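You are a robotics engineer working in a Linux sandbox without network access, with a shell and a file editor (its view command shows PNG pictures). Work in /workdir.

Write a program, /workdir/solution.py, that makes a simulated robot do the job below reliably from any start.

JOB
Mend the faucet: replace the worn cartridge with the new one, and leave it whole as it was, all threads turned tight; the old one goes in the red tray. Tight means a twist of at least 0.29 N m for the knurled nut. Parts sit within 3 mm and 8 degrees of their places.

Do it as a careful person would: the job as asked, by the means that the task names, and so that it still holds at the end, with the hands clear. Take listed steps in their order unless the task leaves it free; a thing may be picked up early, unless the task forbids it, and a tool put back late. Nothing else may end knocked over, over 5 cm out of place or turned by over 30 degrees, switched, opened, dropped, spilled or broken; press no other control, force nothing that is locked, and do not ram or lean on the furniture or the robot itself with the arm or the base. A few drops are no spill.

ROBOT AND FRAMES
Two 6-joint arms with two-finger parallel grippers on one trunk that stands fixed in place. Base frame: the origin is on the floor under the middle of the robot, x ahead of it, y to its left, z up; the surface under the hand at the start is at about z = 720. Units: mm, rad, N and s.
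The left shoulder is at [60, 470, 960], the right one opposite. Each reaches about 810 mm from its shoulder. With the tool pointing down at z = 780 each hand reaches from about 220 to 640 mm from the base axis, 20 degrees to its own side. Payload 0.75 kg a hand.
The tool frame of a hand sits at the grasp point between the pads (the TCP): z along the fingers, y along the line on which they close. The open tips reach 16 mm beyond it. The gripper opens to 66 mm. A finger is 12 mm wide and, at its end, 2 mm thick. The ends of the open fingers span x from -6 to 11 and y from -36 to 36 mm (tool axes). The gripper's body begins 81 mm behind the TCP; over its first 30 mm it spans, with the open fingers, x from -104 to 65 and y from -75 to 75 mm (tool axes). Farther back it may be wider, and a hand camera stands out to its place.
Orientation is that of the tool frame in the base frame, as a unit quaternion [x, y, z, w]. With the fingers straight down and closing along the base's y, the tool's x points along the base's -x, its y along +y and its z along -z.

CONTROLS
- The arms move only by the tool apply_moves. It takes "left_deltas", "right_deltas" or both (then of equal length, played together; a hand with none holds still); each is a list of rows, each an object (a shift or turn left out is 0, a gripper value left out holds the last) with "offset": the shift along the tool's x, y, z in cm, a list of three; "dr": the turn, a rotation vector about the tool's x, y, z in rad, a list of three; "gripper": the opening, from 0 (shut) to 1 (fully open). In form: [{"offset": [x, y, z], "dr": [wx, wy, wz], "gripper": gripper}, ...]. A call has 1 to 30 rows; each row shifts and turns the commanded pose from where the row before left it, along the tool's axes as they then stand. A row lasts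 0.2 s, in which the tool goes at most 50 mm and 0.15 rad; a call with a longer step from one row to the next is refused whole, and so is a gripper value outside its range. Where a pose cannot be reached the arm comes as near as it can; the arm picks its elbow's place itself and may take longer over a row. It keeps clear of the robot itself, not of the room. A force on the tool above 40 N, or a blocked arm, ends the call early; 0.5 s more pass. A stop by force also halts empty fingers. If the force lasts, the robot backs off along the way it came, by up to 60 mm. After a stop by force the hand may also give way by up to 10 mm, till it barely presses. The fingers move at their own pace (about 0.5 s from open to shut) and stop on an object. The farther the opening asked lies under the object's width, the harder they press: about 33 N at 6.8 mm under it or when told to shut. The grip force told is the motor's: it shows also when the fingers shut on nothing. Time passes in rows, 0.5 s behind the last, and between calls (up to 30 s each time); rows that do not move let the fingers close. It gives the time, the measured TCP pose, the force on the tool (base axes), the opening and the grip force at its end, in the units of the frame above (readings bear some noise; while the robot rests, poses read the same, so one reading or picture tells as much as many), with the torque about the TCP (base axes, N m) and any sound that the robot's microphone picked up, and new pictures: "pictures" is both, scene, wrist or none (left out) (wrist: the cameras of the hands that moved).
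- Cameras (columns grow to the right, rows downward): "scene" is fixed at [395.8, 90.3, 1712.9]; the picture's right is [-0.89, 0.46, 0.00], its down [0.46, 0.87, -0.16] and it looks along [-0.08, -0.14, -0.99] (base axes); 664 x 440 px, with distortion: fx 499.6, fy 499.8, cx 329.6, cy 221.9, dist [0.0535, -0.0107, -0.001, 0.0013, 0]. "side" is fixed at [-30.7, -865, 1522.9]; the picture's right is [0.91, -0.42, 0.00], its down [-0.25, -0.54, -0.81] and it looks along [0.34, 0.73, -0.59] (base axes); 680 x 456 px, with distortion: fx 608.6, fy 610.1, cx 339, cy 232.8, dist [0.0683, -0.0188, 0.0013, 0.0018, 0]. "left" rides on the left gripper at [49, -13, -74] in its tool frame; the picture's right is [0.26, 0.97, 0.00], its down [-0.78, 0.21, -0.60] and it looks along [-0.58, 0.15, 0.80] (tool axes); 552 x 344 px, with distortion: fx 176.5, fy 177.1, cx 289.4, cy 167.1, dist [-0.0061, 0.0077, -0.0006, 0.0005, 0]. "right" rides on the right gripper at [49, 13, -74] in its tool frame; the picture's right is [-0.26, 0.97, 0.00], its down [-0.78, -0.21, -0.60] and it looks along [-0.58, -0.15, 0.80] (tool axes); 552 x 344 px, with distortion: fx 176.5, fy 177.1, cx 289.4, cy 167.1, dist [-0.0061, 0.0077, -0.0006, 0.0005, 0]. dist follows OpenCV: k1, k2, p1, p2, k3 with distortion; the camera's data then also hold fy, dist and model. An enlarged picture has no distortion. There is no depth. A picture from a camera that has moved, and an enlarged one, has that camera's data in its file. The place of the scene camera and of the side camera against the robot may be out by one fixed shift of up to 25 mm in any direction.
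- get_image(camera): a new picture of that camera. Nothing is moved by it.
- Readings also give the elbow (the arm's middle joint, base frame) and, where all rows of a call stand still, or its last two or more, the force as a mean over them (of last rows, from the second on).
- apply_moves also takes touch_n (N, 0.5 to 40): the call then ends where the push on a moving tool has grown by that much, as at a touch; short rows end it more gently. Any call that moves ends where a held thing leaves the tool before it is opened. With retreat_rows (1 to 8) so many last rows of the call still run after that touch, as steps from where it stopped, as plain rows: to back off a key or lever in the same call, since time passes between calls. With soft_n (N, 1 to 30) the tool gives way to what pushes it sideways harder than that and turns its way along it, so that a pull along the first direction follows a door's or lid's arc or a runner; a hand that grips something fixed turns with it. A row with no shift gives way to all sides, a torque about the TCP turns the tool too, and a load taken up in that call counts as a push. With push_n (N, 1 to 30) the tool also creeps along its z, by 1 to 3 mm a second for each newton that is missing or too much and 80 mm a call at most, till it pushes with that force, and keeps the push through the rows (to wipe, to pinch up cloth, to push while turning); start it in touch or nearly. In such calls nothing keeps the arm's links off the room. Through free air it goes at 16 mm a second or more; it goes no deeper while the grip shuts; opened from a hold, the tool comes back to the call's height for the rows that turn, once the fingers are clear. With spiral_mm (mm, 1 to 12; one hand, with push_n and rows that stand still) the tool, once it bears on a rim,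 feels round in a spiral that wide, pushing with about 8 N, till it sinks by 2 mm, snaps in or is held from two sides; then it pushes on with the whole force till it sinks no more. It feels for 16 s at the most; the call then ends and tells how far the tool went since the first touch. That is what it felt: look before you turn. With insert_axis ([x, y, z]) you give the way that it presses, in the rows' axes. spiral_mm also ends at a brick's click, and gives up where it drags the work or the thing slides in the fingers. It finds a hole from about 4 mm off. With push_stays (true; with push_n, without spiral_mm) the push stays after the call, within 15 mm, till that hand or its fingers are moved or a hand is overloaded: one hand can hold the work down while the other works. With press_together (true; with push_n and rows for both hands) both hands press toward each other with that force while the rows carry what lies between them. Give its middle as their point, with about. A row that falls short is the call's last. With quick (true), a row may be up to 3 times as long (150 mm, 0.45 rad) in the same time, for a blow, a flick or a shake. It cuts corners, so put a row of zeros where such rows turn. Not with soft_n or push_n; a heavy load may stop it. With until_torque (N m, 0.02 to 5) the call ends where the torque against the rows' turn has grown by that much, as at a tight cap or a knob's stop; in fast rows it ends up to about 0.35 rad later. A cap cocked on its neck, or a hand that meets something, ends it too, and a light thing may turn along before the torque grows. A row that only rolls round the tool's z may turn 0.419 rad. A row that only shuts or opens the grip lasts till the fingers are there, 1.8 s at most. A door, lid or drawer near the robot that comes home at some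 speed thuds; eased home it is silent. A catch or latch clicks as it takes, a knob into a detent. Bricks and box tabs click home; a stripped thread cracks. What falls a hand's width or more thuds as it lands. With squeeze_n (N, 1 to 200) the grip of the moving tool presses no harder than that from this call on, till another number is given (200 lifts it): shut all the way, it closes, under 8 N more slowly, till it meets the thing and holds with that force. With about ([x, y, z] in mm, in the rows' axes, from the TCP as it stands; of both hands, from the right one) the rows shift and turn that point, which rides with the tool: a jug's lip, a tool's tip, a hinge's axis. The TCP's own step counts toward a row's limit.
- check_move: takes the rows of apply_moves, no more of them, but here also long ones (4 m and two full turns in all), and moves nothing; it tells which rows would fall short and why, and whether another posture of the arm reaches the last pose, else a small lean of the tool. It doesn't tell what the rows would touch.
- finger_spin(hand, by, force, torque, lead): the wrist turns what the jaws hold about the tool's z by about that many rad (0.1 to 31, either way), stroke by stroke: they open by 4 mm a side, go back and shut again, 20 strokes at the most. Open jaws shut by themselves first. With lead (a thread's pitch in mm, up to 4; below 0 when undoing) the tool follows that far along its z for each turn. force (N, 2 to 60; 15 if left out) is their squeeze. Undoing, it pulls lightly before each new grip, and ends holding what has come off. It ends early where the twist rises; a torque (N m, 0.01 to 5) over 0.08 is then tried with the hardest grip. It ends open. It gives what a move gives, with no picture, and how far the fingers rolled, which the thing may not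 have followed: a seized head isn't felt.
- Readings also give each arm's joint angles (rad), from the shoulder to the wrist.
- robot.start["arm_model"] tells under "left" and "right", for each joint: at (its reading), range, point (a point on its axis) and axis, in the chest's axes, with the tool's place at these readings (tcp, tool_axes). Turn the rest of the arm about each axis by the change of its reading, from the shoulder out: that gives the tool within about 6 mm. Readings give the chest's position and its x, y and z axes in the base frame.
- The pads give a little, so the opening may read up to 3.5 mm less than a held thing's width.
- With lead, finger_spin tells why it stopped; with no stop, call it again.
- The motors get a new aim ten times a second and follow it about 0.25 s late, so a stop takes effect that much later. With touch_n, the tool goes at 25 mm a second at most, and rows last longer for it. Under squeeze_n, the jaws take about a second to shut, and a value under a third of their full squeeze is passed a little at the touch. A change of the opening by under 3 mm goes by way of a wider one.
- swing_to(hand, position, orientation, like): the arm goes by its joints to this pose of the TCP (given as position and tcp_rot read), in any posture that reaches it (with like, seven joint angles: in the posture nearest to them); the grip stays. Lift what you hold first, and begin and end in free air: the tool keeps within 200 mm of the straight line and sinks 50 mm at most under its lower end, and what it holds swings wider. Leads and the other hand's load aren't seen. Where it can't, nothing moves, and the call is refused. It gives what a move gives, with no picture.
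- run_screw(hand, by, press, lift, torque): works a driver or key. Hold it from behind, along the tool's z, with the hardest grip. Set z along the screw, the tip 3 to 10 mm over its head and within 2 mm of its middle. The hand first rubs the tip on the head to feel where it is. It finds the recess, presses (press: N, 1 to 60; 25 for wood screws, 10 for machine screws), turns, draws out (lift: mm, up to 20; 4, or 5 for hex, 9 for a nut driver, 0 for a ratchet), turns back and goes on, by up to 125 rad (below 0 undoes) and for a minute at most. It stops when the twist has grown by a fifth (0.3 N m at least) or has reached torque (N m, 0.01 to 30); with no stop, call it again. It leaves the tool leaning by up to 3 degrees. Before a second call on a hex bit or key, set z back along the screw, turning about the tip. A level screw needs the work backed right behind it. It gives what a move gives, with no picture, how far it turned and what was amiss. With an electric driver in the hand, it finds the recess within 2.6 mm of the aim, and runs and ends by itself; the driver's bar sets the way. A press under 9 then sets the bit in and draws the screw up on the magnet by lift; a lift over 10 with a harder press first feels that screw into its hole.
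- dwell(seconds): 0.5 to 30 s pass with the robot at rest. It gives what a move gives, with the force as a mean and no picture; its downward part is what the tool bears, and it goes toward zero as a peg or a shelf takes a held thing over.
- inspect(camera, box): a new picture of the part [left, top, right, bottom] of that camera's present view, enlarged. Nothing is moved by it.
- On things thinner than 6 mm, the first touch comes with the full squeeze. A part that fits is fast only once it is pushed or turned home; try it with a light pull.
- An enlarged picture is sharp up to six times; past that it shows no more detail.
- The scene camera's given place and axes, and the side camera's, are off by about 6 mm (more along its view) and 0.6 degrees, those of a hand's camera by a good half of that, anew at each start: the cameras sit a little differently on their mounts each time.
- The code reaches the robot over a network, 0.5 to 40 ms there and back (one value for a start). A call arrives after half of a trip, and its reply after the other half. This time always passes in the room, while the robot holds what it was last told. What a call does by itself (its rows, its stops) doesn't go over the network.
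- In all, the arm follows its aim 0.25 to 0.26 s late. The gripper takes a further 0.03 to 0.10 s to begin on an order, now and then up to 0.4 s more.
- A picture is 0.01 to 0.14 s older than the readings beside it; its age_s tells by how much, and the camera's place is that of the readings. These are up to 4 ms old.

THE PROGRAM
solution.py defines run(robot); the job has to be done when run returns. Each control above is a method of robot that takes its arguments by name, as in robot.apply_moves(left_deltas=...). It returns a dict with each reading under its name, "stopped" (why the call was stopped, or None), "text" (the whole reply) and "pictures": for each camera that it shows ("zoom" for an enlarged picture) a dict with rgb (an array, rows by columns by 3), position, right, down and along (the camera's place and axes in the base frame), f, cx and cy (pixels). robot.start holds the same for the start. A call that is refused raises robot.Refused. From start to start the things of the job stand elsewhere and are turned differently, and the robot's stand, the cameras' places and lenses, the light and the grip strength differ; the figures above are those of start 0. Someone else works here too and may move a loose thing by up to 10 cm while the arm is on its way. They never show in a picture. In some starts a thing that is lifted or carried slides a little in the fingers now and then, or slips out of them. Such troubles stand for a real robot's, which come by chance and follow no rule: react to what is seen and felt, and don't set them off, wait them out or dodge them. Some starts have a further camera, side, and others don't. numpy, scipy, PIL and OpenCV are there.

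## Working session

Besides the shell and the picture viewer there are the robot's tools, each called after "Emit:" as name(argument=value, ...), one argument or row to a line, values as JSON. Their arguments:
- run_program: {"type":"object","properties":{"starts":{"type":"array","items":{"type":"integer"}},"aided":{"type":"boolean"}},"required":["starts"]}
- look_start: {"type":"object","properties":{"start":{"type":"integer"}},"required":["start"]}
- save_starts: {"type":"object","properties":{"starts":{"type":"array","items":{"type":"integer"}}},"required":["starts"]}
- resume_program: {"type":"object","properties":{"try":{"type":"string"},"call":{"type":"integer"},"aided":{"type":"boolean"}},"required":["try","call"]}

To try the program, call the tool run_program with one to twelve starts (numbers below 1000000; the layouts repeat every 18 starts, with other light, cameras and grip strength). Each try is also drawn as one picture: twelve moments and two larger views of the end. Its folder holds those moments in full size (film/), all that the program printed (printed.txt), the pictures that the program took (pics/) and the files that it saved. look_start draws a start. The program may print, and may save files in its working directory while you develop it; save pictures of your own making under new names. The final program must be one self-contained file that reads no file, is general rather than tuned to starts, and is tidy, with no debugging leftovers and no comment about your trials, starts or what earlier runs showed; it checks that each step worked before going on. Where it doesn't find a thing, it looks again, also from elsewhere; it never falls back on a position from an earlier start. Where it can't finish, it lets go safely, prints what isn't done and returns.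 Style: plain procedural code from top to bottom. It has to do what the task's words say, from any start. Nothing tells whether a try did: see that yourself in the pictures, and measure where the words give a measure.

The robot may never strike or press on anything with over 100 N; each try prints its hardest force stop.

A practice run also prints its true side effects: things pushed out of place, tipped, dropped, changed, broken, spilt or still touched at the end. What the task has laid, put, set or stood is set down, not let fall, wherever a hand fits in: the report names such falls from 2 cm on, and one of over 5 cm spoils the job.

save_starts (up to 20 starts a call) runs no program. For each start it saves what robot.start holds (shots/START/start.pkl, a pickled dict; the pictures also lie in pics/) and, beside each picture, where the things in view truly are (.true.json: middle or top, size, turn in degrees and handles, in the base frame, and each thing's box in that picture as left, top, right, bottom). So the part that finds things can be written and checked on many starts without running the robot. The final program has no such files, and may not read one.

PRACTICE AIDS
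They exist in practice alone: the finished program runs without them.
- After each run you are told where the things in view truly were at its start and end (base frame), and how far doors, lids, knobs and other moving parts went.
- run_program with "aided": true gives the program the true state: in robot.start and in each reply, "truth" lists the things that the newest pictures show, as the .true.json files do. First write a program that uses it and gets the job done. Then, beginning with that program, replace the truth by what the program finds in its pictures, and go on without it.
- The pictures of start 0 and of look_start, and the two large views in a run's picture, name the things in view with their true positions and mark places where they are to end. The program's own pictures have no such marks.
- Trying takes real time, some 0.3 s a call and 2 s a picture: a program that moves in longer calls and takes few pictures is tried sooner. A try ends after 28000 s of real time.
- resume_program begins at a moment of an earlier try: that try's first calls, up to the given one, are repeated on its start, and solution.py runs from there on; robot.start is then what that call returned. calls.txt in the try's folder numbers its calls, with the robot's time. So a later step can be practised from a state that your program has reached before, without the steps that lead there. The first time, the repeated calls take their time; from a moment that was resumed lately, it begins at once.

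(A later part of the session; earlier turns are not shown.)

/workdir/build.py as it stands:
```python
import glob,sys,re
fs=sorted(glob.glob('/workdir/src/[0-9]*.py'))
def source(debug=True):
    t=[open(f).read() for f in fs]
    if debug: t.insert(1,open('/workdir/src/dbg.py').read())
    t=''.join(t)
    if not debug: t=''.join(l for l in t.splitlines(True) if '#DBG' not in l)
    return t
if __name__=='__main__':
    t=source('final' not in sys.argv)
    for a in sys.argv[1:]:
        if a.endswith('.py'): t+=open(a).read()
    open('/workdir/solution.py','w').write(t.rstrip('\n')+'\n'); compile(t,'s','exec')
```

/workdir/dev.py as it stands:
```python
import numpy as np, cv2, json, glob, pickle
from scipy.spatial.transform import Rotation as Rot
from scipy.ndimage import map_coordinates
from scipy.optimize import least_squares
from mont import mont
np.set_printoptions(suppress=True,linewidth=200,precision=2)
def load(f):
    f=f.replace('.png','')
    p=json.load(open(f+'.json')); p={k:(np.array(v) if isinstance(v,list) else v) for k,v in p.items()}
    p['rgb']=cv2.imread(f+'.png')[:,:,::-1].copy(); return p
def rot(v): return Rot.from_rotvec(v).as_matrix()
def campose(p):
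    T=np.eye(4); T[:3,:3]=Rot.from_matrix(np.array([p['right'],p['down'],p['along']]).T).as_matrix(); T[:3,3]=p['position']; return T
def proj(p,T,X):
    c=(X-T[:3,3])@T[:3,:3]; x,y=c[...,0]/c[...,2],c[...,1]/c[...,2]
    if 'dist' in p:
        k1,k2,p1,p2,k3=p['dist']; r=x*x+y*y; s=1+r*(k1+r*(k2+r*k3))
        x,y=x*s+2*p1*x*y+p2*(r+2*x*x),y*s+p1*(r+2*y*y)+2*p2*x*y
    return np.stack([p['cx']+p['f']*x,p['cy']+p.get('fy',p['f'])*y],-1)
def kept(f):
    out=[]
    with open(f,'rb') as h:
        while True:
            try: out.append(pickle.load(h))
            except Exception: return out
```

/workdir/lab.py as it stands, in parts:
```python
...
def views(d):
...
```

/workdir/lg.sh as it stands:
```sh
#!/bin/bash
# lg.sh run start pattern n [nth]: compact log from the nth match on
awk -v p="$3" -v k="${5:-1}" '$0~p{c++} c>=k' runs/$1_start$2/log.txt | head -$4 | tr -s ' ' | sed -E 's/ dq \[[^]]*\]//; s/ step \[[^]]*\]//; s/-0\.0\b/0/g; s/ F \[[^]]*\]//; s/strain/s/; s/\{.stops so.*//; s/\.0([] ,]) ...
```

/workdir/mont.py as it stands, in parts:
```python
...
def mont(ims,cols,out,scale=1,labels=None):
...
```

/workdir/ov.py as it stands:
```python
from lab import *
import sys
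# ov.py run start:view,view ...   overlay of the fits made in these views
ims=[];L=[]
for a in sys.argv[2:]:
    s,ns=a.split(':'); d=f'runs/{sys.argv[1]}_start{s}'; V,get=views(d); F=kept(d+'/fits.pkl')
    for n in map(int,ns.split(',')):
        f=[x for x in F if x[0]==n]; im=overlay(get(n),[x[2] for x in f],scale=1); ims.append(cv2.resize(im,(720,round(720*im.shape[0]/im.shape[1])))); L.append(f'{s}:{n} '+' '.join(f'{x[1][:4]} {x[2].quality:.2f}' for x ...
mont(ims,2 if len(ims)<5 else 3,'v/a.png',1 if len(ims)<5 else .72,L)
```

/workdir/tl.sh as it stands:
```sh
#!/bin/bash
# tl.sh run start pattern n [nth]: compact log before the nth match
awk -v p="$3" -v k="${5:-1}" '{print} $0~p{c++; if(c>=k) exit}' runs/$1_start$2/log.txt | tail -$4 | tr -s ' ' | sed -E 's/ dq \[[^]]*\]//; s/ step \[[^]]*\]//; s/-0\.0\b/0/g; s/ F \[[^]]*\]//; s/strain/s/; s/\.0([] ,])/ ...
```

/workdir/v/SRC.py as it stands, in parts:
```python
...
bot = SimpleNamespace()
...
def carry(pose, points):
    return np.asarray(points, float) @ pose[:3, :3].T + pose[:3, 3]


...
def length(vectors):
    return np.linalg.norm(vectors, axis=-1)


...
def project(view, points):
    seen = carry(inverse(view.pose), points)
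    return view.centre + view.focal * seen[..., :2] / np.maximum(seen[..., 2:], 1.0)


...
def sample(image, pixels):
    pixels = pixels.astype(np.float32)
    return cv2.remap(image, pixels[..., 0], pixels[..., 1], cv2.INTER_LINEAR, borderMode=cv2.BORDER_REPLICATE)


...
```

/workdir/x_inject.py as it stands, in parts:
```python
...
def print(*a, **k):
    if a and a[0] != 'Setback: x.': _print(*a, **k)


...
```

Emit:
run_program(
  starts=[57,60,63,64,67,68,69,71,88,83],
  aided=true,
)

```text
start 57: the program ran to its end; ended at 399 s after 251 calls; force stops 0; side effects: none; picture: runs/031_start57/film.png
truly, at the start (base frame, mm): new cartridge middle [284.0, -101.0, 758.0], turned 93.0 degrees; faucet handle middle [395.0, -52.0, 862.0], turned -90.0 degrees; dome cover middle [395.0, -86.0, 826.0], turned -90.0 degrees; scrap top [383.0, 197.0, 724.0], turned -82.0 degrees; spare faucet middle [395.0, -30.0, 770.0], turned -90.0 degrees; white tray middle [444.0, -307.0, 728.0], turned -89.0 degrees; red tray middle [383.0, 197.0, 728.0], turned -82.0 degrees; faucet leaflet middle [605.0, 20.0, 853.0], turned -94.0 degrees
truly, at the end (base frame, mm): new cartridge middle [284.0, -101.0, 758.0], turned 93.0 degrees; faucet handle middle [193.0, -207.0, 737.0], turned -101.0 degrees; dome cover middle [395.0, -86.0, 826.0], turned -90.0 degrees; worn cartridge middle [394.0, -86.0, 824.0], turned -90.0 degrees; scrap top [383.0, 197.0, 724.0], turned -82.0 degrees; white tray middle [444.0, -307.0, 728.0], turned -89.0 degrees; red tray middle [383.0, 197.0, 728.0], turned -82.0 degrees; side rail middle [390.0, 561.0, 742.0], turned 0.0 degrees; spare faucet middle [395.0, -30.0, 770.0], turned -90.0 degrees; side rail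 middle [390.0, 615.0, 742.0], turned 0.0 degrees
truly, parts that move: green welcome box left inner wall turns from 90 (shut) to 0 (open) degrees: 0 at the start, 0 to 0 on the way, 0 at the end; green welcome box left wall top turns from 90 (shut) to 0 (open) degrees: 0 at the start, 0 to 0 on the way, 0 at the end; green welcome box left outer wall turns from 90 (shut) to 0 (open) degrees: -0 at the start, -0 to -0 on the way, -0 at the end; green welcome box left front ear turns from 90 (shut) to 0 (open) degrees: -0 at the start, -0 to -0 on the way, -0 at the end; green welcome box left back ear turns from 90 (shut) to 0 (open) degrees: 0 at the start, 0 to 0 on the way, 0 at the end; green welcome box left lid wing turns from 90 (shut) to 0 (open) degrees: 0 at the start, 0 to 0 on the way, 0 at the end; green welcome box back wall turns from 90 (shut) to 0 (open) degrees: -0 at the start, -0 to -0 on the way, -0 at the end; green welcome box lid turns from 90 (shut) to 0 (open) degrees: -0 at the start, -0 to -0 on the way, -0 at the end
DROP handle 193 [ 341. -175.  923.] ([193.0, -207.0, 737.0], 0)
Setback: the handle was not found.
Not done: take the handle off; take the dome off; take the nut off; take the ring off; put the worn cartridge in the red tray; fit the new cartridge; fit the ring; fit the nut; fit the dome; fit the handle; make sure that the worn cartridge is in the red tray.

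start 60: the program ran to its end; ended at 666 s after 449 calls; force stops 0; side effects: none; picture: runs/031_start60/film.png
truly, at the start (base frame, mm): new cartridge middle [447.0, -296.0, 758.0], turned -102.0 degrees; faucet handle middle [445.0, -52.0, 862.0], turned -90.0 degrees; dome cover middle [445.0, -86.0, 826.0], turned -90.0 degrees; scrap top [405.0, 250.0, 724.0], turned -95.0 degrees; white tray middle [313.0, -246.0, 728.0], turned -92.0 degrees; spare faucet middle [445.0, -30.0, 770.0], turned -90.0 degrees; red tray middle [405.0, 250.0, 728.0], turned -95.0 degrees; faucet leaflet middle [648.0, 87.0, 853.0], turned -94.0 degrees
truly, at the end (base frame, mm): new cartridge middle [434.0, -298.0, 758.0], turned -103.0 degrees; faucet handle middle [522.0, -371.0, 733.0], turned -78.0 degrees; dome cover middle [445.0, -86.0, 826.0], turned -90.0 degrees; worn cartridge middle [444.0, -86.0, 824.0], turned -90.0 degrees; scrap top [405.0, 250.0, 724.0], turned -95.0 degrees; white tray middle [313.0, -246.0, 728.0], turned -92.0 degrees; red tray middle [405.0, 250.0, 728.0], turned -95.0 degrees; spare faucet middle [445.0, -30.0, 770.0], turned -90.0 degrees; side rail middle [440.0, 561.0, 742.0], turned 0.0 degrees
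DROP handle 152 [ 475. -229.  927.] ([473.0, -305.0, 733.0], 176)
Setback: the left hand does not see the handle in the other one.
Setback: the left hand does not see the handle in the other one.
Setback: the left hand does not see the handle in the other one.
Setback: the left hand does not see the handle in the other one.
Not done: take the handle off; take the dome off; take the nut off; take the ring off; put the worn cartridge in the red tray; fit the new cartridge; fit the ring; fit the nut; fit the dome; fit the handle; make sure that the worn cartridge is in the red tray.

start 63: the program ran to its end; ended at 1908 s after 1489 calls; force stops 0; side effects: mx dish was pushed out of place; picture: runs/031_start63/film.png
truly, at the start (base frame, mm): new cartridge middle [479.0, -188.0, 758.0], turned -73.0 degrees; faucet handle middle [395.0, -2.0, 862.0], turned -90.0 degrees; dome cover middle [395.0, -36.0, 826.0], turned -90.0 degrees; scrap top [408.0, 347.0, 724.0], turned -91.0 degrees; spare faucet middle [395.0, 20.0, 770.0], turned -90.0 degrees; white tray middle [336.0, -271.0, 728.0], turned -60.0 degrees; faucet leaflet middle [647.0, -93.0, 853.0], turned -90.0 degrees
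truly, at the end (base frame, mm): new cartridge middle [393.0, -37.0, 824.0], turned -89.0 degrees; faucet handle middle [443.0, -258.0, 739.0], turned 155.0 degrees; knurled nut middle [394.0, -37.0, 824.0], turned 34.0 degrees; dome cover middle [394.0, -37.0, 826.0], turned -99.0 degrees; worn cartridge middle [403.0, 342.0, 762.0], turned -89.0 degrees; scrap top [408.0, 347.0, 724.0], turned -91.0 degrees; red tray middle [408.0, 347.0, 728.0], turned -91.0 degrees; white tray middle [283.0, -288.0, 728.0], turned -59.0 degrees; side rail middle [390.0, 611.0, 742.0], turned 0.0 degrees; tea packet middle [380.0, -590.0, 731.0], turned -82.0 degrees; spare faucet middle [393.0, 18.0, 770.0], turned -89.0 degrees; faucet leaflet middle [647.0, -93.0, 853.0], turned -90.0 degrees
truly, parts that move: green welcome box left inner wall turns from 90 (shut) to 0 (open) degrees: 0 at the start, 0 to 0 on the way, 0 at the end; green welcome box left lid wing turns from 90 (shut) to 0 (open) degrees: 0 at the start, 0 to 0 on the way, 0 at the end; green welcome box left back ear turns from 90 (shut) to 0 (open) degrees: 0 at the start, 0 to 0 on the way, 0 at the end; green welcome box left wall top turns from 90 (shut) to 0 (open) degrees: 0 at the start, 0 to 0 on the way, 0 at the end; green welcome box left outer wall turns from 90 (shut) to 0 (open) degrees: -0 at the start, -0 to -0 on the way, -0 at the end; green welcome box left front ear turns from 90 (shut) to 0 (open) degrees: -0 at the start, -0 to -0 on the way, -0 at the end; green welcome box tuck flap turns from 90 (shut) to 0 (open) degrees: -0 at the start, -0 to -0 on the way, -0 at the end; green welcome box lid turns from 90 (shut) to 0 (open) degrees: -0 at the start, -0 to -0 on the way, -0 at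 the end
DROP dome 255 [395. -40. 893.] ([395.0, -36.0, 827.0], 0)
DROP nut 426 [398. -40. 837.] ([395.0, -36.0, 828.0], 0)
DROP worn c 715 [358. -38. 865.] ([258.0, -85.0, 737.0], 90)
DROP ring 1135 [ 287. -151.  784.] ([294.0, -142.0, 726.0], 0)
DROP nut 1258 [ 532. -500.  823.] ([538.0, -489.0, 734.0], 0)
The nut holds against 0.61 N m.
DROP dome 1494 [ 387. -247.  891.] ([365.0, -257.0, 743.0], 0)
DROP handle 1632 [ 443. -244.  897.] ([443.0, -258.0, 739.0], 110)
Setback: the handle was not found.
Not done: fit the handle; make sure that the worn cartridge is in the red tray.

start 64: the program ran to its end; ended at 1586 s after 1323 calls; force stops 0; side effects: none; picture: runs/031_start64/film.png
truly, at the start (base frame, mm): new cartridge middle [461.0, -184.0, 758.0], turned -14.0 degrees; faucet handle middle [395.0, -2.0, 862.0], turned -90.0 degrees; dome cover middle [395.0, -36.0, 826.0], turned -90.0 degrees; scrap top [329.0, 324.0, 724.0], turned -124.0 degrees; spare faucet middle [395.0, 20.0, 770.0], turned -90.0 degrees; white tray middle [502.0, -319.0, 728.0], turned -69.0 degrees; red tray middle [329.0, 324.0, 728.0], turned -124.0 degrees; faucet leaflet middle [651.0, 103.0, 853.0], turned -94.0 degrees
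truly, at the end (base frame, mm): new cartridge middle [394.0, -36.0, 824.0], turned -91.0 degrees; faucet handle middle [270.0, -221.0, 737.0], turned -84.0 degrees; knurled nut middle [395.0, -36.0, 824.0], turned 83.0 degrees; dome cover middle [395.0, -36.0, 826.0], turned -83.0 degrees; worn cartridge middle [324.0, 322.0, 762.0], turned -91.0 degrees; scrap top [329.0, 324.0, 724.0], turned -124.0 degrees; red tray middle [329.0, 324.0, 728.0], turned -124.0 degrees; white tray middle [502.0, -319.0, 728.0], turned -69.0 degrees; tea packet middle [380.0, -590.0, 731.0], turned -82.0 degrees; side rail middle [390.0, 611.0, 742.0], turned 0.0 degrees; spare faucet middle [395.0, 19.0, 770.0], turned -90.0 degrees; faucet leaflet middle [651.0, 103.0, 853.0], turned -94.0 degrees
truly, parts that move: green welcome box left inner wall turns from 90 (shut) to 0 (open) degrees: 0 at the start, 0 to 0 on the way, 0 at the end; green welcome box left wall top turns from 90 (shut) to 0 (open) degrees: 0 at the start, 0 to 0 on the way, 0 at the end; green welcome box left outer wall turns from 90 (shut) to 0 (open) degrees: -0 at the start, -0 to -0 on the way, -0 at the end; green welcome box left back ear turns from 90 (shut) to 0 (open) degrees: 0 at the start, 0 to 0 on the way, 0 at the end; green welcome box left lid wing turns from 90 (shut) to 0 (open) degrees: 0 at the start, 0 to 0 on the way, 0 at the end
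DROP dome 246 [ 331. -317.  943.] ([323.0, -323.0, 739.0], 0)
DROP nut 425 [400. -27. 858.] ([395.0, -36.0, 828.0], 0)
DROP worn c 658 [342. -27. 886.] ([336.0, -34.0, 773.0], 0)
Setback: the nut is no longer where it was.
Setback: the nut is askew in the fingers.
The nut holds against 0.71 N m.
DROP dome 1240 [ 331. -313.  839.] ([324.0, -319.0, 739.0], 0)
Setback: the handle is no longer where it was.
Setback: the handle is no longer where it was.
Setback: the handle is no longer where it was.
Setback: the handle is no longer where it was.
Setback: the fingers do not get down round the handle.
Not done: fit the handle; make sure that the worn cartridge is in the red tray.

start 67: the program ran to its end; ended at 1209 s after 1049 calls; force stops 0; side effects: none; picture: runs/031_start67/film.png
truly, at the start (base frame, mm): new cartridge middle [487.0, -236.0, 758.0], turned 176.0 degrees; faucet handle middle [445.0, -52.0, 862.0], turned -90.0 degrees; dome cover middle [445.0, -86.0, 826.0], turned -90.0 degrees; scrap top [476.0, 283.0, 724.0], turned -90.0 degrees; spare faucet middle [445.0, -30.0, 770.0], turned -90.0 degrees; white tray middle [344.0, -339.0, 728.0], turned -100.0 degrees; red tray middle [476.0, 283.0, 728.0], turned -90.0 degrees; faucet leaflet middle [723.0, 54.0, 853.0], turned -78.0 degrees
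truly, at the end (base frame, mm): new cartridge middle [444.0, -86.0, 824.0], turned -90.0 degrees; faucet handle middle [446.0, -52.0, 862.0], turned -90.0 degrees; dome cover middle [445.0, -86.0, 826.0], turned -58.0 degrees; worn cartridge middle [474.0, 283.0, 762.0], turned -90.0 degrees; scrap top [477.0, 283.0, 724.0], turned -90.0 degrees; white tray middle [344.0, -339.0, 728.0], turned -100.0 degrees; red tray middle [477.0, 283.0, 728.0], turned -90.0 degrees; side rail middle [440.0, 561.0, 742.0], turned 0.0 degrees; spare faucet middle [445.0, -30.0, 770.0], turned -90.0 degrees; side rail middle [440.0, 615.0, 742.0], turned 0.0 degrees
truly, parts that move: green welcome box left inner wall turns from 90 (shut) to 0 (open) degrees: 0 at the start, 0 to 0 on the way, 0 at the end; green welcome box left wall top turns from 90 (shut) to 0 (open) degrees: 0 at the start, 0 to 0 on the way, 0 at the end; green welcome box left back ear turns from 90 (shut) to 0 (open) degrees: 0 at the start, 0 to 0 on the way, 0 at the end; green welcome box left lid wing turns from 90 (shut) to 0 (open) degrees: 0 at the start, 0 to 0 on the way, 0 at the end; green welcome box left outer wall turns from 90 (shut) to 0 (open) degrees: -0 at the start, -0 to -0 on the way, -0 at the end; green welcome box left front ear turns from 90 (shut) to 0 (open) degrees: -0 at the start, -0 to -0 on the way, -0 at the end
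DROP ring 757 [ 336. -492.  834.] ([341.0, -492.0, 726.0], 0)
The nut holds against 0.64 N m.
The faucet is mended and the worn cartridge is in the red tray.

start 68: the program ran to its end; ended at 1550 s after 1330 calls; force stops 0; side effects: none; picture: runs/031_start68/film.png
truly, at the start (base frame, mm): new cartridge middle [336.0, -223.0, 758.0], turned 16.0 degrees; faucet handle middle [395.0, -52.0, 862.0], turned -90.0 degrees; dome cover middle [395.0, -86.0, 826.0], turned -90.0 degrees; scrap top [316.0, 200.0, 724.0], turned -94.0 degrees; spare faucet middle [395.0, -30.0, 770.0], turned -90.0 degrees; white tray middle [437.0, -386.0, 728.0], turned -89.0 degrees; red tray middle [316.0, 200.0, 728.0], turned -94.0 degrees; faucet leaflet middle [697.0, -29.0, 853.0], turned -87.0 degrees
truly, at the end (base frame, mm): new cartridge middle [394.0, -86.0, 824.0], turned -91.0 degrees; faucet handle middle [396.0, -52.0, 862.0], turned -91.0 degrees; knurled nut middle [395.0, -86.0, 824.0], turned 62.0 degrees; dome cover middle [395.0, -86.0, 826.0], turned -71.0 degrees; worn cartridge middle [312.0, 201.0, 762.0], turned -90.0 degrees; scrap top [316.0, 200.0, 724.0], turned -94.0 degrees; red tray middle [316.0, 200.0, 728.0], turned -94.0 degrees; white tray middle [437.0, -386.0, 728.0], turned -89.0 degrees; side rail middle [390.0, 561.0, 742.0], turned 0.0 degrees; spare faucet middle [395.0, -31.0, 770.0], turned -90.0 degrees; side rail middle [390.0, 615.0, 742.0], turned 0.0 degrees
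truly, parts that move: green welcome box left inner wall turns from 90 (shut) to 0 (open) degrees: 0 at the start, 0 to 0 on the way, 0 at the end; green welcome box left outer wall turns from 90 (shut) to 0 (open) degrees: -0 at the start, -0 to -0 on the way, -0 at the end; green welcome box left back ear turns from 90 (shut) to 0 (open) degrees: 0 at the start, 0 to 0 on the way, 0 at the end; green welcome box left front ear turns from 90 (shut) to 0 (open) degrees: -0 at the start, -0 to -0 on the way, -0 at the end; green welcome box left lid wing turns from 90 (shut) to 0 (open) degrees: 0 at the start, 0 to 0 on the way, 0 at the end; green welcome box left wall top turns from 90 (shut) to 0 (open) degrees: 0 at the start, 0 to 0 on the way, 0 at the end; green welcome box back wall turns from 90 (shut) to 0 (open) degrees: -0 at the start, -0 to -0 on the way, -0 at the end; green welcome box lid turns from 90 (shut) to 0 (open) degrees: -0 at the start, -0 to -0 on the way, -0 at the end
DROP nut 374 [ 384. -160.  910.] ([382.0, -227.0, 734.0], 180)
DROP worn c 699 [395. -84. 818.] ([394.0, -86.0, 824.0], 0)
DROP ring 991 [ 473. -535.  781.] ([475.0, -526.0, 726.0], 0)
The nut holds against 0.61 N m.
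DROP dome 1296 [ 287. -313.  820.] ([287.0, -315.0, 739.0], 0)
Setback: the handle is no longer where it was.
The faucet is mended and the worn cartridge is in the red tray.

start 69: the program ran to its end; ended at 1561 s after 1292 calls; force stops 1, the hardest at 51 N; side effects: none; picture: runs/031_start69/film.png
truly, at the start (base frame, mm): new cartridge middle [307.0, -203.0, 758.0], turned -90.0 degrees; faucet handle middle [445.0, -52.0, 862.0], turned -90.0 degrees; dome cover middle [445.0, -86.0, 826.0], turned -90.0 degrees; scrap top [347.0, 288.0, 724.0], turned -88.0 degrees; red tray middle [347.0, 288.0, 728.0], turned -88.0 degrees; spare faucet middle [445.0, -30.0, 770.0], turned -90.0 degrees; faucet leaflet middle [710.0, 89.0, 853.0], turned -83.0 degrees; white tray middle [527.0, -336.0, 728.0], turned -53.0 degrees
truly, at the end (base frame, mm): new cartridge middle [444.0, -86.0, 824.0], turned -92.0 degrees; faucet handle middle [361.0, -354.0, 737.0], turned -80.0 degrees; dome cover middle [445.0, -86.0, 826.0], turned -65.0 degrees; worn cartridge middle [347.0, 284.0, 762.0], turned -90.0 degrees; scrap top [347.0, 288.0, 724.0], turned -88.0 degrees; red tray middle [347.0, 288.0, 728.0], turned -88.0 degrees; white tray middle [527.0, -336.0, 728.0], turned -53.0 degrees; spare faucet middle [445.0, -31.0, 770.0], turned -90.0 degrees; side rail middle [440.0, 561.0, 742.0], turned 0.0 degrees
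truly, parts that move: green welcome box left inner wall turns from 90 (shut) to 0 (open) degrees: 0 at the start, 0 to 0 on the way, 0 at the end; green welcome box left wall top turns from 90 (shut) to 0 (open) degrees: 0 at the start, 0 to 0 on the way, 0 at the end; green welcome box left back ear turns from 90 (shut) to 0 (open) degrees: 0 at the start, 0 to 0 on the way, 0 at the end; green welcome box left outer wall turns from 90 (shut) to 0 (open) degrees: -0 at the start, -0 to -0 on the way, -0 at the end; green welcome box left lid wing turns from 90 (shut) to 0 (open) degrees: 0 at the start, 0 to 0 on the way, 0 at the end; green welcome box lid turns from 90 (shut) to 0 (open) degrees: -0 at the start, -0 to -0 on the way, -0 at the end; green welcome box tuck flap turns from 90 (shut) to 0 (open) degrees: -0 at the start, -0 to -0 on the way, -0 at the end
DROP handle 163 [ 423. -135.  911.] ([364.0, -283.0, 737.0], 0)
DROP dome 316 [ 423. -196.  933.] ([424.0, -202.0, 739.0], 0)
DROP ring 888 [ 510. -516.  782.] ([505.0, -523.0, 726.0], 0)
Setback: the nut is no longer where it was.
The nut holds against 0.55 N m.
Setback: the handle is no longer where it was.
Setback: the fingers missed the handle.
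Setback: the handle is no longer where it was.
Setback: the handle is no longer where it was.
Setback: the fingers do not get down round the handle.
Not done: fit the handle; make sure that the worn cartridge is in the red tray.

start 71: the program ran to its end; ended at 1863 s after 1546 calls; force stops 0; side effects: none; picture: runs/031_start71/film.png
truly, at the start (base frame, mm): new cartridge middle [467.0, -249.0, 758.0], turned 162.0 degrees; faucet handle middle [395.0, -102.0, 862.0], turned -90.0 degrees; dome cover middle [395.0, -136.0, 826.0], turned -90.0 degrees; scrap top [369.0, 240.0, 724.0], turned -87.0 degrees; spare faucet middle [395.0, -80.0, 770.0], turned -90.0 degrees; red tray middle [369.0, 240.0, 728.0], turned -87.0 degrees; faucet leaflet middle [651.0, -36.0, 853.0], turned -77.0 degrees; white tray middle [421.0, -379.0, 728.0], turned -80.0 degrees
truly, at the end (base frame, mm): new cartridge middle [394.0, -136.0, 824.0], turned -91.0 degrees; faucet handle middle [395.0, -102.0, 863.0], turned -90.0 degrees; dome cover middle [395.0, -136.0, 826.0], turned 69.0 degrees; worn cartridge middle [363.0, 240.0, 762.0], turned -90.0 degrees; scrap top [370.0, 240.0, 724.0], turned -87.0 degrees; red tray middle [370.0, 240.0, 728.0], turned -87.0 degrees; white tray middle [421.0, -379.0, 728.0], turned -80.0 degrees; side rail middle [390.0, 511.0, 742.0], turned 0.0 degrees; spare faucet middle [395.0, -80.0, 770.0], turned -90.0 degrees; side rail middle [390.0, 565.0, 742.0], turned 0.0 degrees
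truly, parts that move: green welcome box left inner wall turns from 90 (shut) to 0 (open) degrees: 0 at the start, 0 to 0 on the way, 0 at the end; green welcome box left wall top turns from 90 (shut) to 0 (open) degrees: 0 at the start, 0 to 0 on the way, 0 at the end; green welcome box left outer wall turns from 90 (shut) to 0 (open) degrees: -0 at the start, -0 to -0 on the way, -0 at the end; green welcome box left back ear turns from 90 (shut) to 0 (open) degrees: 0 at the start, 0 to 0 on the way, 0 at the end; green welcome box left front ear turns from 90 (shut) to 0 (open) degrees: -0 at the start, -0 to -0 on the way, -0 at the end; green welcome box left lid wing turns from 90 (shut) to 0 (open) degrees: 0 at the start, 0 to 0 on the way, 0 at the end
DROP dome 216 [ 403. -133.  835.] ([395.0, -136.0, 827.0], 0)
DROP ring 499 [ 314. -286.  939.] ([306.0, -288.0, 726.0], 0)
Setback: there is no free place for the ring.
DROP ring 967 [ 404. -588.  833.] ([394.0, -600.0, 726.0], 180)
DROP nut 1101 [ 290. -248.  898.] ([281.0, -251.0, 734.0], 0)
The nut holds against 0.59 N m.
Setback: the dome is no longer where it was.
Setback: the handle slipped out of the fingers.
Setback: the handle is no longer where it was.
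The faucet is mended and the worn cartridge is in the red tray.

start 88: the program ran to its end; ended at 1654 s after 1381 calls; force stops 6, the hardest at 40 N; side effects: none; picture: runs/031_start88/film.png
truly, at the start (base frame, mm): new cartridge middle [450.0, -254.0, 762.0], turned -77.0 degrees; faucet handle middle [445.0, 48.0, 862.0], turned -90.0 degrees; dome cover middle [445.0, 14.0, 826.0], turned -90.0 degrees; scrap top [311.0, 306.0, 724.0], turned -96.0 degrees; spare faucet middle [445.0, 70.0, 770.0], turned -90.0 degrees; white tray middle [451.0, -254.0, 728.0], turned -77.0 degrees; faucet leaflet middle [666.0, -18.0, 853.0], turned -93.0 degrees; red tray middle [311.0, 306.0, 728.0], turned -96.0 degrees
truly, at the end (base frame, mm): new cartridge middle [445.0, 16.0, 824.0], turned -89.0 degrees; faucet handle middle [499.0, 315.0, 737.0], turned -90.0 degrees; knurled nut middle [447.0, 17.0, 824.0], turned -19.0 degrees; dome cover middle [447.0, 17.0, 826.0], turned -74.0 degrees; worn cartridge middle [312.0, 303.0, 762.0], turned -90.0 degrees; scrap top [311.0, 306.0, 724.0], turned -96.0 degrees; red tray middle [311.0, 306.0, 728.0], turned -96.0 degrees; white tray middle [451.0, -254.0, 728.0], turned -77.0 degrees; tea packet middle [430.0, -540.0, 731.0], turned -82.0 degrees; spare faucet middle [444.0, 72.0, 770.0], turned -87.0 degrees
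truly, parts that move: green welcome box left inner wall turns from 90 (shut) to 0 (open) degrees: 0 at the start, 0 to 0 on the way, 0 at the end; green welcome box left wall top turns from 90 (shut) to 0 (open) degrees: 0 at the start, 0 to 0 on the way, 0 at the end
DROP nut 376 [444.   5. 850.] ([445.0, 14.0, 828.0], 0)
Setback: the nut slipped out of the fingers.
DROP new ca 813 [ 449. -259.  814.] ([450.0, -254.0, 762.0], 0)
The nut holds against 0.53 N m.
DROP dome 1297 [303. 109. 822.] ([300.0, 114.0, 739.0], 0)
Setback: the handle is no longer where it was.
Setback: the handle is no longer where it was.
Setback: the handle is no longer where it was.
Setback: the handle is no longer where it was.
Setback: the handle is no longer where it was.
Not done: fit the handle; make sure that the worn cartridge is in the red tray.

start 83: the program ran to its end; ended at 1119 s after 938 calls; force stops 0; side effects: none; picture: runs/031_start83/film.png
truly, at the start (base frame, mm): new cartridge middle [556.0, -274.0, 758.0], turned 89.0 degrees; faucet handle middle [495.0, -52.0, 862.0], turned -90.0 degrees; dome cover middle [495.0, -86.0, 826.0], turned -90.0 degrees; scrap top [517.0, 275.0, 724.0], turned -84.0 degrees; spare faucet middle [495.0, -30.0, 770.0], turned -90.0 degrees; red tray middle [517.0, 275.0, 728.0], turned -84.0 degrees; white tray middle [402.0, -369.0, 728.0], turned -80.0 degrees
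truly, at the end (base frame, mm): new cartridge middle [493.0, -86.0, 824.0], turned -91.0 degrees; pressure ring middle [413.0, -325.0, 730.0], turned -45.0 degrees; faucet handle middle [316.0, -74.0, 737.0], turned -90.0 degrees; knurled nut middle [530.0, -504.0, 734.0], turned 64.0 degrees; dome cover middle [363.0, -207.0, 739.0], turned -90.0 degrees; worn cartridge middle [516.0, 272.0, 762.0], turned -89.0 degrees; white tray middle [408.0, -364.0, 728.0], turned -80.0 degrees; red tray middle [517.0, 275.0, 728.0], turned -84.0 degrees; spare faucet middle [495.0, -31.0, 770.0], turned -90.0 degrees; side rail middle [490.0, 561.0, 742.0], turned 0.0 degrees
truly, parts that move: green welcome box left inner wall turns from 90 (shut) to 0 (open) degrees: 0 at the start, 0 to 0 on the way, 0 at the end; green welcome box left wall top turns from 90 (shut) to 0 (open) degrees: 0 at the start, 0 to 0 on the way, 0 at the end; green welcome box left outer wall turns from 90 (shut) to 0 (open) degrees: -0 at the start, -0 to -0 on the way, -0 at the end; green welcome box left back ear turns from 90 (shut) to 0 (open) degrees: 0 at the start, 0 to 0 on the way, 0 at the end; green welcome box left lid wing turns from 90 (shut) to 0 (open) degrees: 0 at the start, 0 to 0 on the way, 0 at the end; green welcome box left front ear turns from 90 (shut) to 0 (open) degrees: -0 at the start, -0 to -0 on the way, -0 at the end
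DROP nut 356 [494. -84. 836.] ([495.0, -86.0, 828.0], 0)
DROP ring 501 [492. -82. 861.] ([495.0, -87.0, 828.0], 0)
DROP worn c 643 [435. -52. 878.] ([436.0, -55.0, 773.0], 0)
DROP new ca 792 [ 554. -266.  814.] ([557.0, -270.0, 758.0], 0)
DROP ring 948 [ 454. -317.  905.] ([407.0, -329.0, 730.0], 180)
Setback: the fingers do not get down round the ring.
Setback: the fingers do not get down round the ring.
Setback: the fingers do not get down round the ring.
Setback: the fingers do not get down round the ring.
Not done: fit the ring; fit the nut; fit the dome; fit the handle; make sure that the worn cartridge is in the red tray.
```

```bash
cd /workdir && for s in 64 88; do ./lg.sh 031 $s "== find handle" 60 2 | grep ' see .*handle\|==\|cost\|MISH' | cut -c1-120 | head -8; done; ./tl.sh 031 88 "MISHAP the nut" 8 | cut -c1-130; ./tl.sh 031 69 STOP 2 | cut -c1-150;  ./tl.sh 031 71 "MISHAP the handle sl" 14 | grep 'see\|STOP' | cut -c1-150; ./tl.sh 031 64 "MISHAP the nut is askew" 16 | grep 'see\|held' | cut -c1-150;  ./tl.sh 031 60 "MISHAP the left" 25 | grep 'see\|held'| cut -c1-150; grep spot runs/031_start71/log.txt | tr -s ' ' | paste -s
```

```text
== find handle 1353.2
 see 183 handle q 0.79 [282.9 -214.4 724 -0.9 -1.2 1.9] TRUE [277, -188, 737] -89 0 [720, 755]
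 see 183 handle q 0.76 [281.1 -215.7 745.1 6.8 4.5 -0.9] TRUE [277, -188, 737] -89 0 [720, 755]
 see 184 handle q 0.79 [283.1 -214.6 723.5 -1.5 -1 2.6] TRUE [277, -188, 737] -89 0 [720, 755]
 see 184 handle q 0.76 [281.2 -216.1 745.7 9.1 3.9 -0.5] TRUE [277, -188, 737] -89 0 [720, 755]
 hold cost 12.71
== pick_up right handle 1361.3 [3.5 0 1.8 -9 0 0]
 see 185 handle q 0.6 [283.2 -217.2 743.7 4.8 3.1 -3.1] TRUE [277, -188, 737] -89 0 [720, 755]
== find handle 1435.5
 see 185 handle q 0.7 [500.4 303.6 721.7 -1.2 2.5 1.3] TRUE [495, 344, 737] -88 0 [720, 755]
 see 185 handle q 0.7 [497.9 304.5 750.8 5 -0.1 -3.3] TRUE [495, 344, 737] -88 0 [720, 755]
 see 186 handle q 0.73 [500.2 304.1 725.6 -2.3 1.3 1.5] TRUE [495, 344, 737] -88 0 [720, 755]
 see 186 handle q 0.68 [498 304.2 750.8 5.4 0.9 -3] TRUE [495, 344, 737] -88 0 [720, 755]
 hold cost 35.29
== pick_up left handle 1443.2 [3.2 0 1.8 -6 0 0]
 see 187 handle q 0.53 [497.7 304.7 746.3 7.4 1.8 -1.4] TRUE [495, 344, 737] -88 0 [720, 755]
 settled [0.2 0.5 -3.1 0.4 0.4 0.2] 2
 . 420.1 l 1 [441.4 8.1 838.9] lag [-1 -3 40 1 -22 0] -0.03 w 44.4 33.2 
 . 420.9 l 1 [441.4 8.1 838.9] lag [0 25 7 0 0 0] 0.03 w 44.4 33.3 
 . 423 l 5 [458.5 16.8 838.9] lag [-23 19 19 -23 -23 -2] -0.05 w 37.7 32.6 
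 . 424.9 l 4 [463.4 22.2 848.1] lag [-20 38 20 -20 -14 -1] 0.03 w 0 23.7 STOP stopped in row 4 (left hand): the held thing left th
 set_aim 425.6 [0 25 7 0 0 0] 
MISHAP the nut slipped out of the fingers Traceback (most recent call last):
 . 1398.8 r 2 [355.2 -360.6 754] lag [-2 -34 -12 7 22 -16] -0.04 w 64.7 0.9 STOP stopped in row 2 (right hand): the force on the tool passed its limit
 see 225 handle q 0.77 [316.9 -565.3 720.4 -0.7 -2.1 0.3] TRUE [309, -535, 737] -89 0 [720, 755]
 . 1686.7 r 13 [321.4 -566.2 858.5] lag [0 173 112 2 -258 -6] -0.05 w 0 25.1 STOP stopped in row 10 (right hand): the held thing left the tool; the co
 held 144 nut q 0.41 [-4.9 2.8 3 0 -2.3 10.2] span 4
 see 144 nut q 0.41 [351.2 -138.8 892.8 -1.8 0.4 -22.6] TRUE [344, -143, 910] 32 2 [895, 925]
 held 144 nut q 0.44 [-4.6 3.2 1.7 -1.5 -2.4 9.3] span 12
 see 144 nut q 0.44 [351.2 -137.8 893.9 -2.3 -1 -21.6] TRUE [344, -143, 910] 32 2 [895, 925]
 held 145 nut q 0.45 [-1.6 3.5 -4.4 0 0.6 13] span 4
 see 145 nut q 0.45 [392.5 -27.2 898.8 0.9 0.3 39.4] TRUE [389, -32, 909] 96 2 [894, 924]
 held 145 nut q 0.46 [0.9 3.3 -7.7 0.4 5 11.6] span 12
 see 145 nut q 0.46 [390.2 -31 902.7 3.5 3.8 40.9] TRUE [389, -32, 909] 96 2 [894, 924]
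 held 39 handle q 0.65 [-0.4 0.3 1.1 0.2 0.1 -3.6] span 4
 see 39 handle q 0.65 [338.8 -10.4 1006.9 -0.2 57.3 -89.3] TRUE [377, 0, 1035] -179 93 [978, 1091]
 held 39 handle q 0.65 [-0.4 0.3 1.1 0.2 0.1 -3.6] span 12
 see 39 handle q 0.65 [338.8 -10.4 1006.9 -0.2 57.3 -89.3] TRUE [377, 0, 1035] -179 93 [978, 1091]
 see 40 handle q 0.55 [348.1 -20.1 997.4 -2.3 57.1 -83.1] TRUE [376, 0, 1038] -179 92 [981, 1094]
 see 41 handle q 0.34 [350.5 -18.7 998.3 -0.4 57.2 -86.1] TRUE [375, 0, 1038] -179 92 [982, 1095]
MISHAP the left hand does not see the handle in the other one Traceback (most recent call last):
 spot [316.0 -567.0] 80.58	 spot [286.0 -270.0] 70.29	 spot [469.0 -534.0] 80.5	 spot [286.0 -249.0] 55.8	 spot [289.0 -324.0] 45.0	 spot = free_spot(arm, shared)	 File "solution.py", line 1287, in free_spot	 go(arm, tool_for(arm, raised(spot, 220)))	 spot [289.0 -324.0] 45.0	 spot [388.0 -513.0] 53.93	 spot [448.0 -378.0] 54.74	 spot [400.0 -501.0] 45.0	 spot [433.0 -381.0] 54.74	 spot [358.0 -276.0] 43.68	 spot = free_spot(arm, shared)	 File "solution.py", line 1291, in free_spot	 spot [445.0 -381.0] 54.74	 spot [388.0 -513.0] 53.93	 spot [448.0 -378.0] 54.74	 spot [409.0 -591.0] 51.35	 spot [400.0 -588.0] 54.0	 spot [271.0 0.0] 81.88	 spot [286.0 12.0] 80.61	 spot [367.0 -270.0] 45.0
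```

```bash
cd /workdir && python3 ov.py 031 64:142,143,144 60:40,41 88:186; ./tl.sh 031 64 "held 144" 22 | grep -v 'travel' | cut -c1-150; python3 - <<'E'
from lab import *
p=None
for n,png,f,h,w,t,st in kept('runs/031_start63/views.pkl'):
    if 'white tray' in t:
        c=t['white tray']['centre']
        if p!=c: print(n,c,st[-3:],[ (k,v['centre']) for k,v in t.items() if 'dome' in k])
        p=c
E
```

```text
 . 980.3 r 2 [345.9 -143.6 747.1] lag [1 2 11 -8 -2 6] 0.08 w 66 0  nudge [0.4 0.8 -5.4 -0.4 0.6 -0.1] rise -2 s 0.0
 . 981.3 r 2 [345.8 -143.6 745] lag [2 2 12 -7 5 -2] 0.21 w 65 0.1  nudge [1.7 1.7 -2.5 -0.2 0.3 -0.1] rise -2 s 0.0
 crept [1.8 1.8 -0.4 -0.2 0.2 -0.4] s 0.0
 . 982 r 1 [346 -143.5 744.9] lag [2 2 14 -6 11 -8] 0.34 w 64.8 0  nudge [1.8 1.8 -1.9 -0.2 0.2 -0.4] rise 0 s 0.0
 . 982.8 r 1 [346 -143.3 744.8] lag [2 1 15 -6 15 -15] 0.23 w 64.8 0.1  nudge [1.7 1.6 -1.8 -0.2 0.2 -0.4] rise 0 s 0.0
 . 983.5 r 1 [346 -143.1 744.8] lag [2 0 18 -2 18 -20] 0.42 w 64.2 0.1  nudge [1.6 1.5 -1.7 -0.2 0.2 -0.6] rise 0 s 0.0
 . 984.3 r 1 [346.1 -142.8 744.5] lag [2 0 19 1 21 -25] 0.52 w 64 0  nudge [1.6 1.2 -1.6 -0.3 0.1 -0.3] rise 0 s 0.0
 . 985 r 1 [346.1 -142.6 744.5] lag [3 -1 21 2 24 -28] 0.52 w 63.6 0.1  nudge [1.5 0.9 -1.4 -0.4 0.1 -0.3] rise 0 s 0.0
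 . 985.8 r 1 [346.2 -142.5 744.5] lag [4 -2 22 -1 26 -32] 0.54 w 63.6 0  nudge [1.5 0.7 -1.4 -0.4 0.1 -0.3] rise 0 s 0.0
 settled [1.4 0.7 -1.4 -0.3 0.2 -0.5] 5
 . 987.3 r 1 [351.7 -137.1 744.4] lag [4 4 12 -3 3 3] -0.04 w 44.2 32.9 
 . 990.4 r 13 [352.1 -137.2 920.3] lag [1 40 18 1 -8 -5] 0.08 w 44.2 33.3 
 held 144 nut q 0.41 [-4.9 2.8 3 0 -2.3 10.2] span 4
1 [336.0, -271.0, 728.0] ['run', 'start_up', 'start_up'] [('dome cover', [395.0, -36.0, 826.0])]
196 [337.0, -271.0, 728.0] ['put_on', 'find_faucet', 'look_down'] [('dome cover', [365.0, -257.0, 743.0])]
214 [283.0, -288.0, 728.0] ['put_on', 'find_faucet', 'look_down'] [('dome cover', [394.0, -37.0, 826.0])]
```

View /workdir/v/a.png

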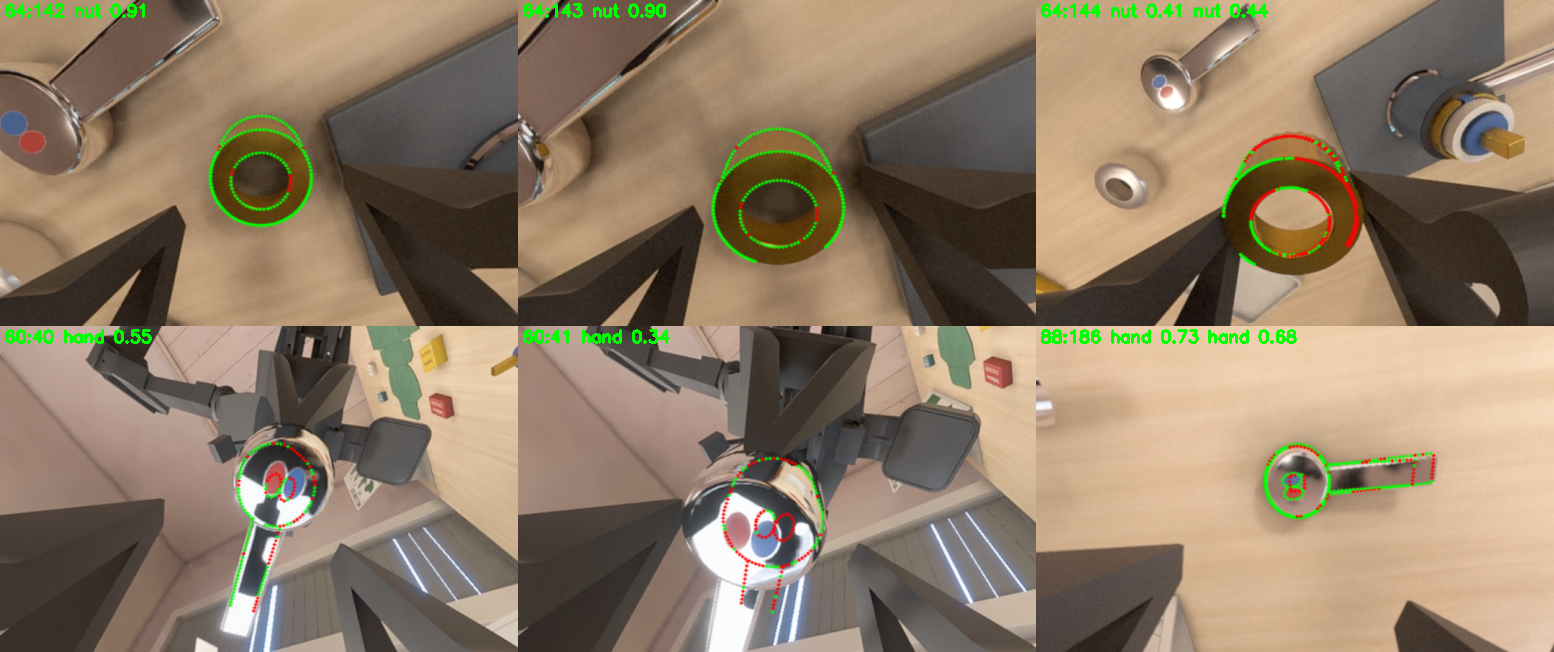

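```bash
cd /workdir && cat > g7.py <<'E'
from lab import *
import glob,itertools
R={}
for d in sorted(glob.glob('runs/02[6-9]_start*')+glob.glob('runs/03*_start*')):
    V,get=views(d)
    for (n,name),F in itertools.groupby(kept(d+'/fits.pkl'),lambda x:x[:2]):
        F=list(F)
        if 'sight_part' not in V[n][5] or name not in('handle','nut','dome') or len(F)<2 or F[0][3][1][2]!=8: continue
        t=[t for k,t in V[n][4].items() if name in k]
        p=[x for x in bot.parts if x.name==name][0]
        if not t or length((t[0]['centre']-carry(F[0][2].pose,p.middle))[:2])>(45 if name=='handle' else 20): k='none'
        else: k=int(round(t[0]['tilt']/45)*45)
        row=[F[0][2].quality,F[1][2].quality,F[0][2].quality-F[1][2].quality]
        if name=='handle':
            v=get(n); c=[np.median(sample(v.image,project(v,carry(F[0][2].pose,(x.corners+x.corners.mean(0))/2))[None])[0],0) for x in p.shape[2:4]]
            row.append(np.log(c[0][0]/c[0][2]*c[1][2]/c[1][0]))
        R.setdefault((name,k),[]).append(row)
for k,r in sorted(R.items(),key=str): print(k,len(r),*np.percentile(r,[0,50,100],axis=0).T.round(2))
E
python3 g7.py; python3 - <<'E'
from lab import *
B=kept('runs/031_start71/bare.pkl'); ims=[]
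for b,room,c in [B[i] for i in (0,4,9,13)]:
    im=np.dstack([b*120,b*120+(room>42)*100,b*120]).astype(np.uint8); cv2.circle(im,(int((c[1]+660)/3),int((c[0]-160)/3)),3,(0,0,255),-1); ims.append(cv2.resize(im[::-1,::-1],None,fx=1.5,fy=1.5))
mont(ims,2,'v/a.png',1,list('abcd'))
E
```

```text
('dome', 0) 29 [0.56 0.84 0.94] [0.57 0.65 0.72] [-0.1   0.19  0.37]
('dome', 180) 1 [0.63 0.63 0.63] [0.86 0.86 0.86] [-0.23 -0.23 -0.23]
('handle', 'none') 16 [0.38 0.44 0.61] [0.28 0.47 0.81] [-0.2  -0.05  0.1 ] [-0.16 -0.    1.01]
('handle', 0) 34 [0.73 0.77 0.84] [0.64 0.7  0.76] [0.02 0.08 0.2 ] [1.5  2.23 2.61]
('handle', 180) 5 [0.58 0.71 0.73] [0.77 0.82 0.83] [-0.19 -0.12 -0.09] [-0.08 -0.06 -0.  ]
('handle', 90) 13 [0.22 0.46 0.57] [0.24 0.47 0.56] [-0.1  -0.02  0.11] [-0.09 -0.01  0.23]
('nut', 'none') 6 [0.3  0.39 0.56] [0.35 0.39 0.82] [-0.33 -0.01  0.1 ]
('nut', 0) 27 [0.87 0.92 0.93] [0.51 0.54 0.57] [0.32 0.37 0.41]
('nut', 180) 1 [0.74 0.74 0.74] [0.79 0.79 0.79] [-0.05 -0.05 -0.05]
('nut', 45) 1 [0.49 0.49 0.49] [0.48 0.48 0.48] [0.01 0.01 0.01]
```

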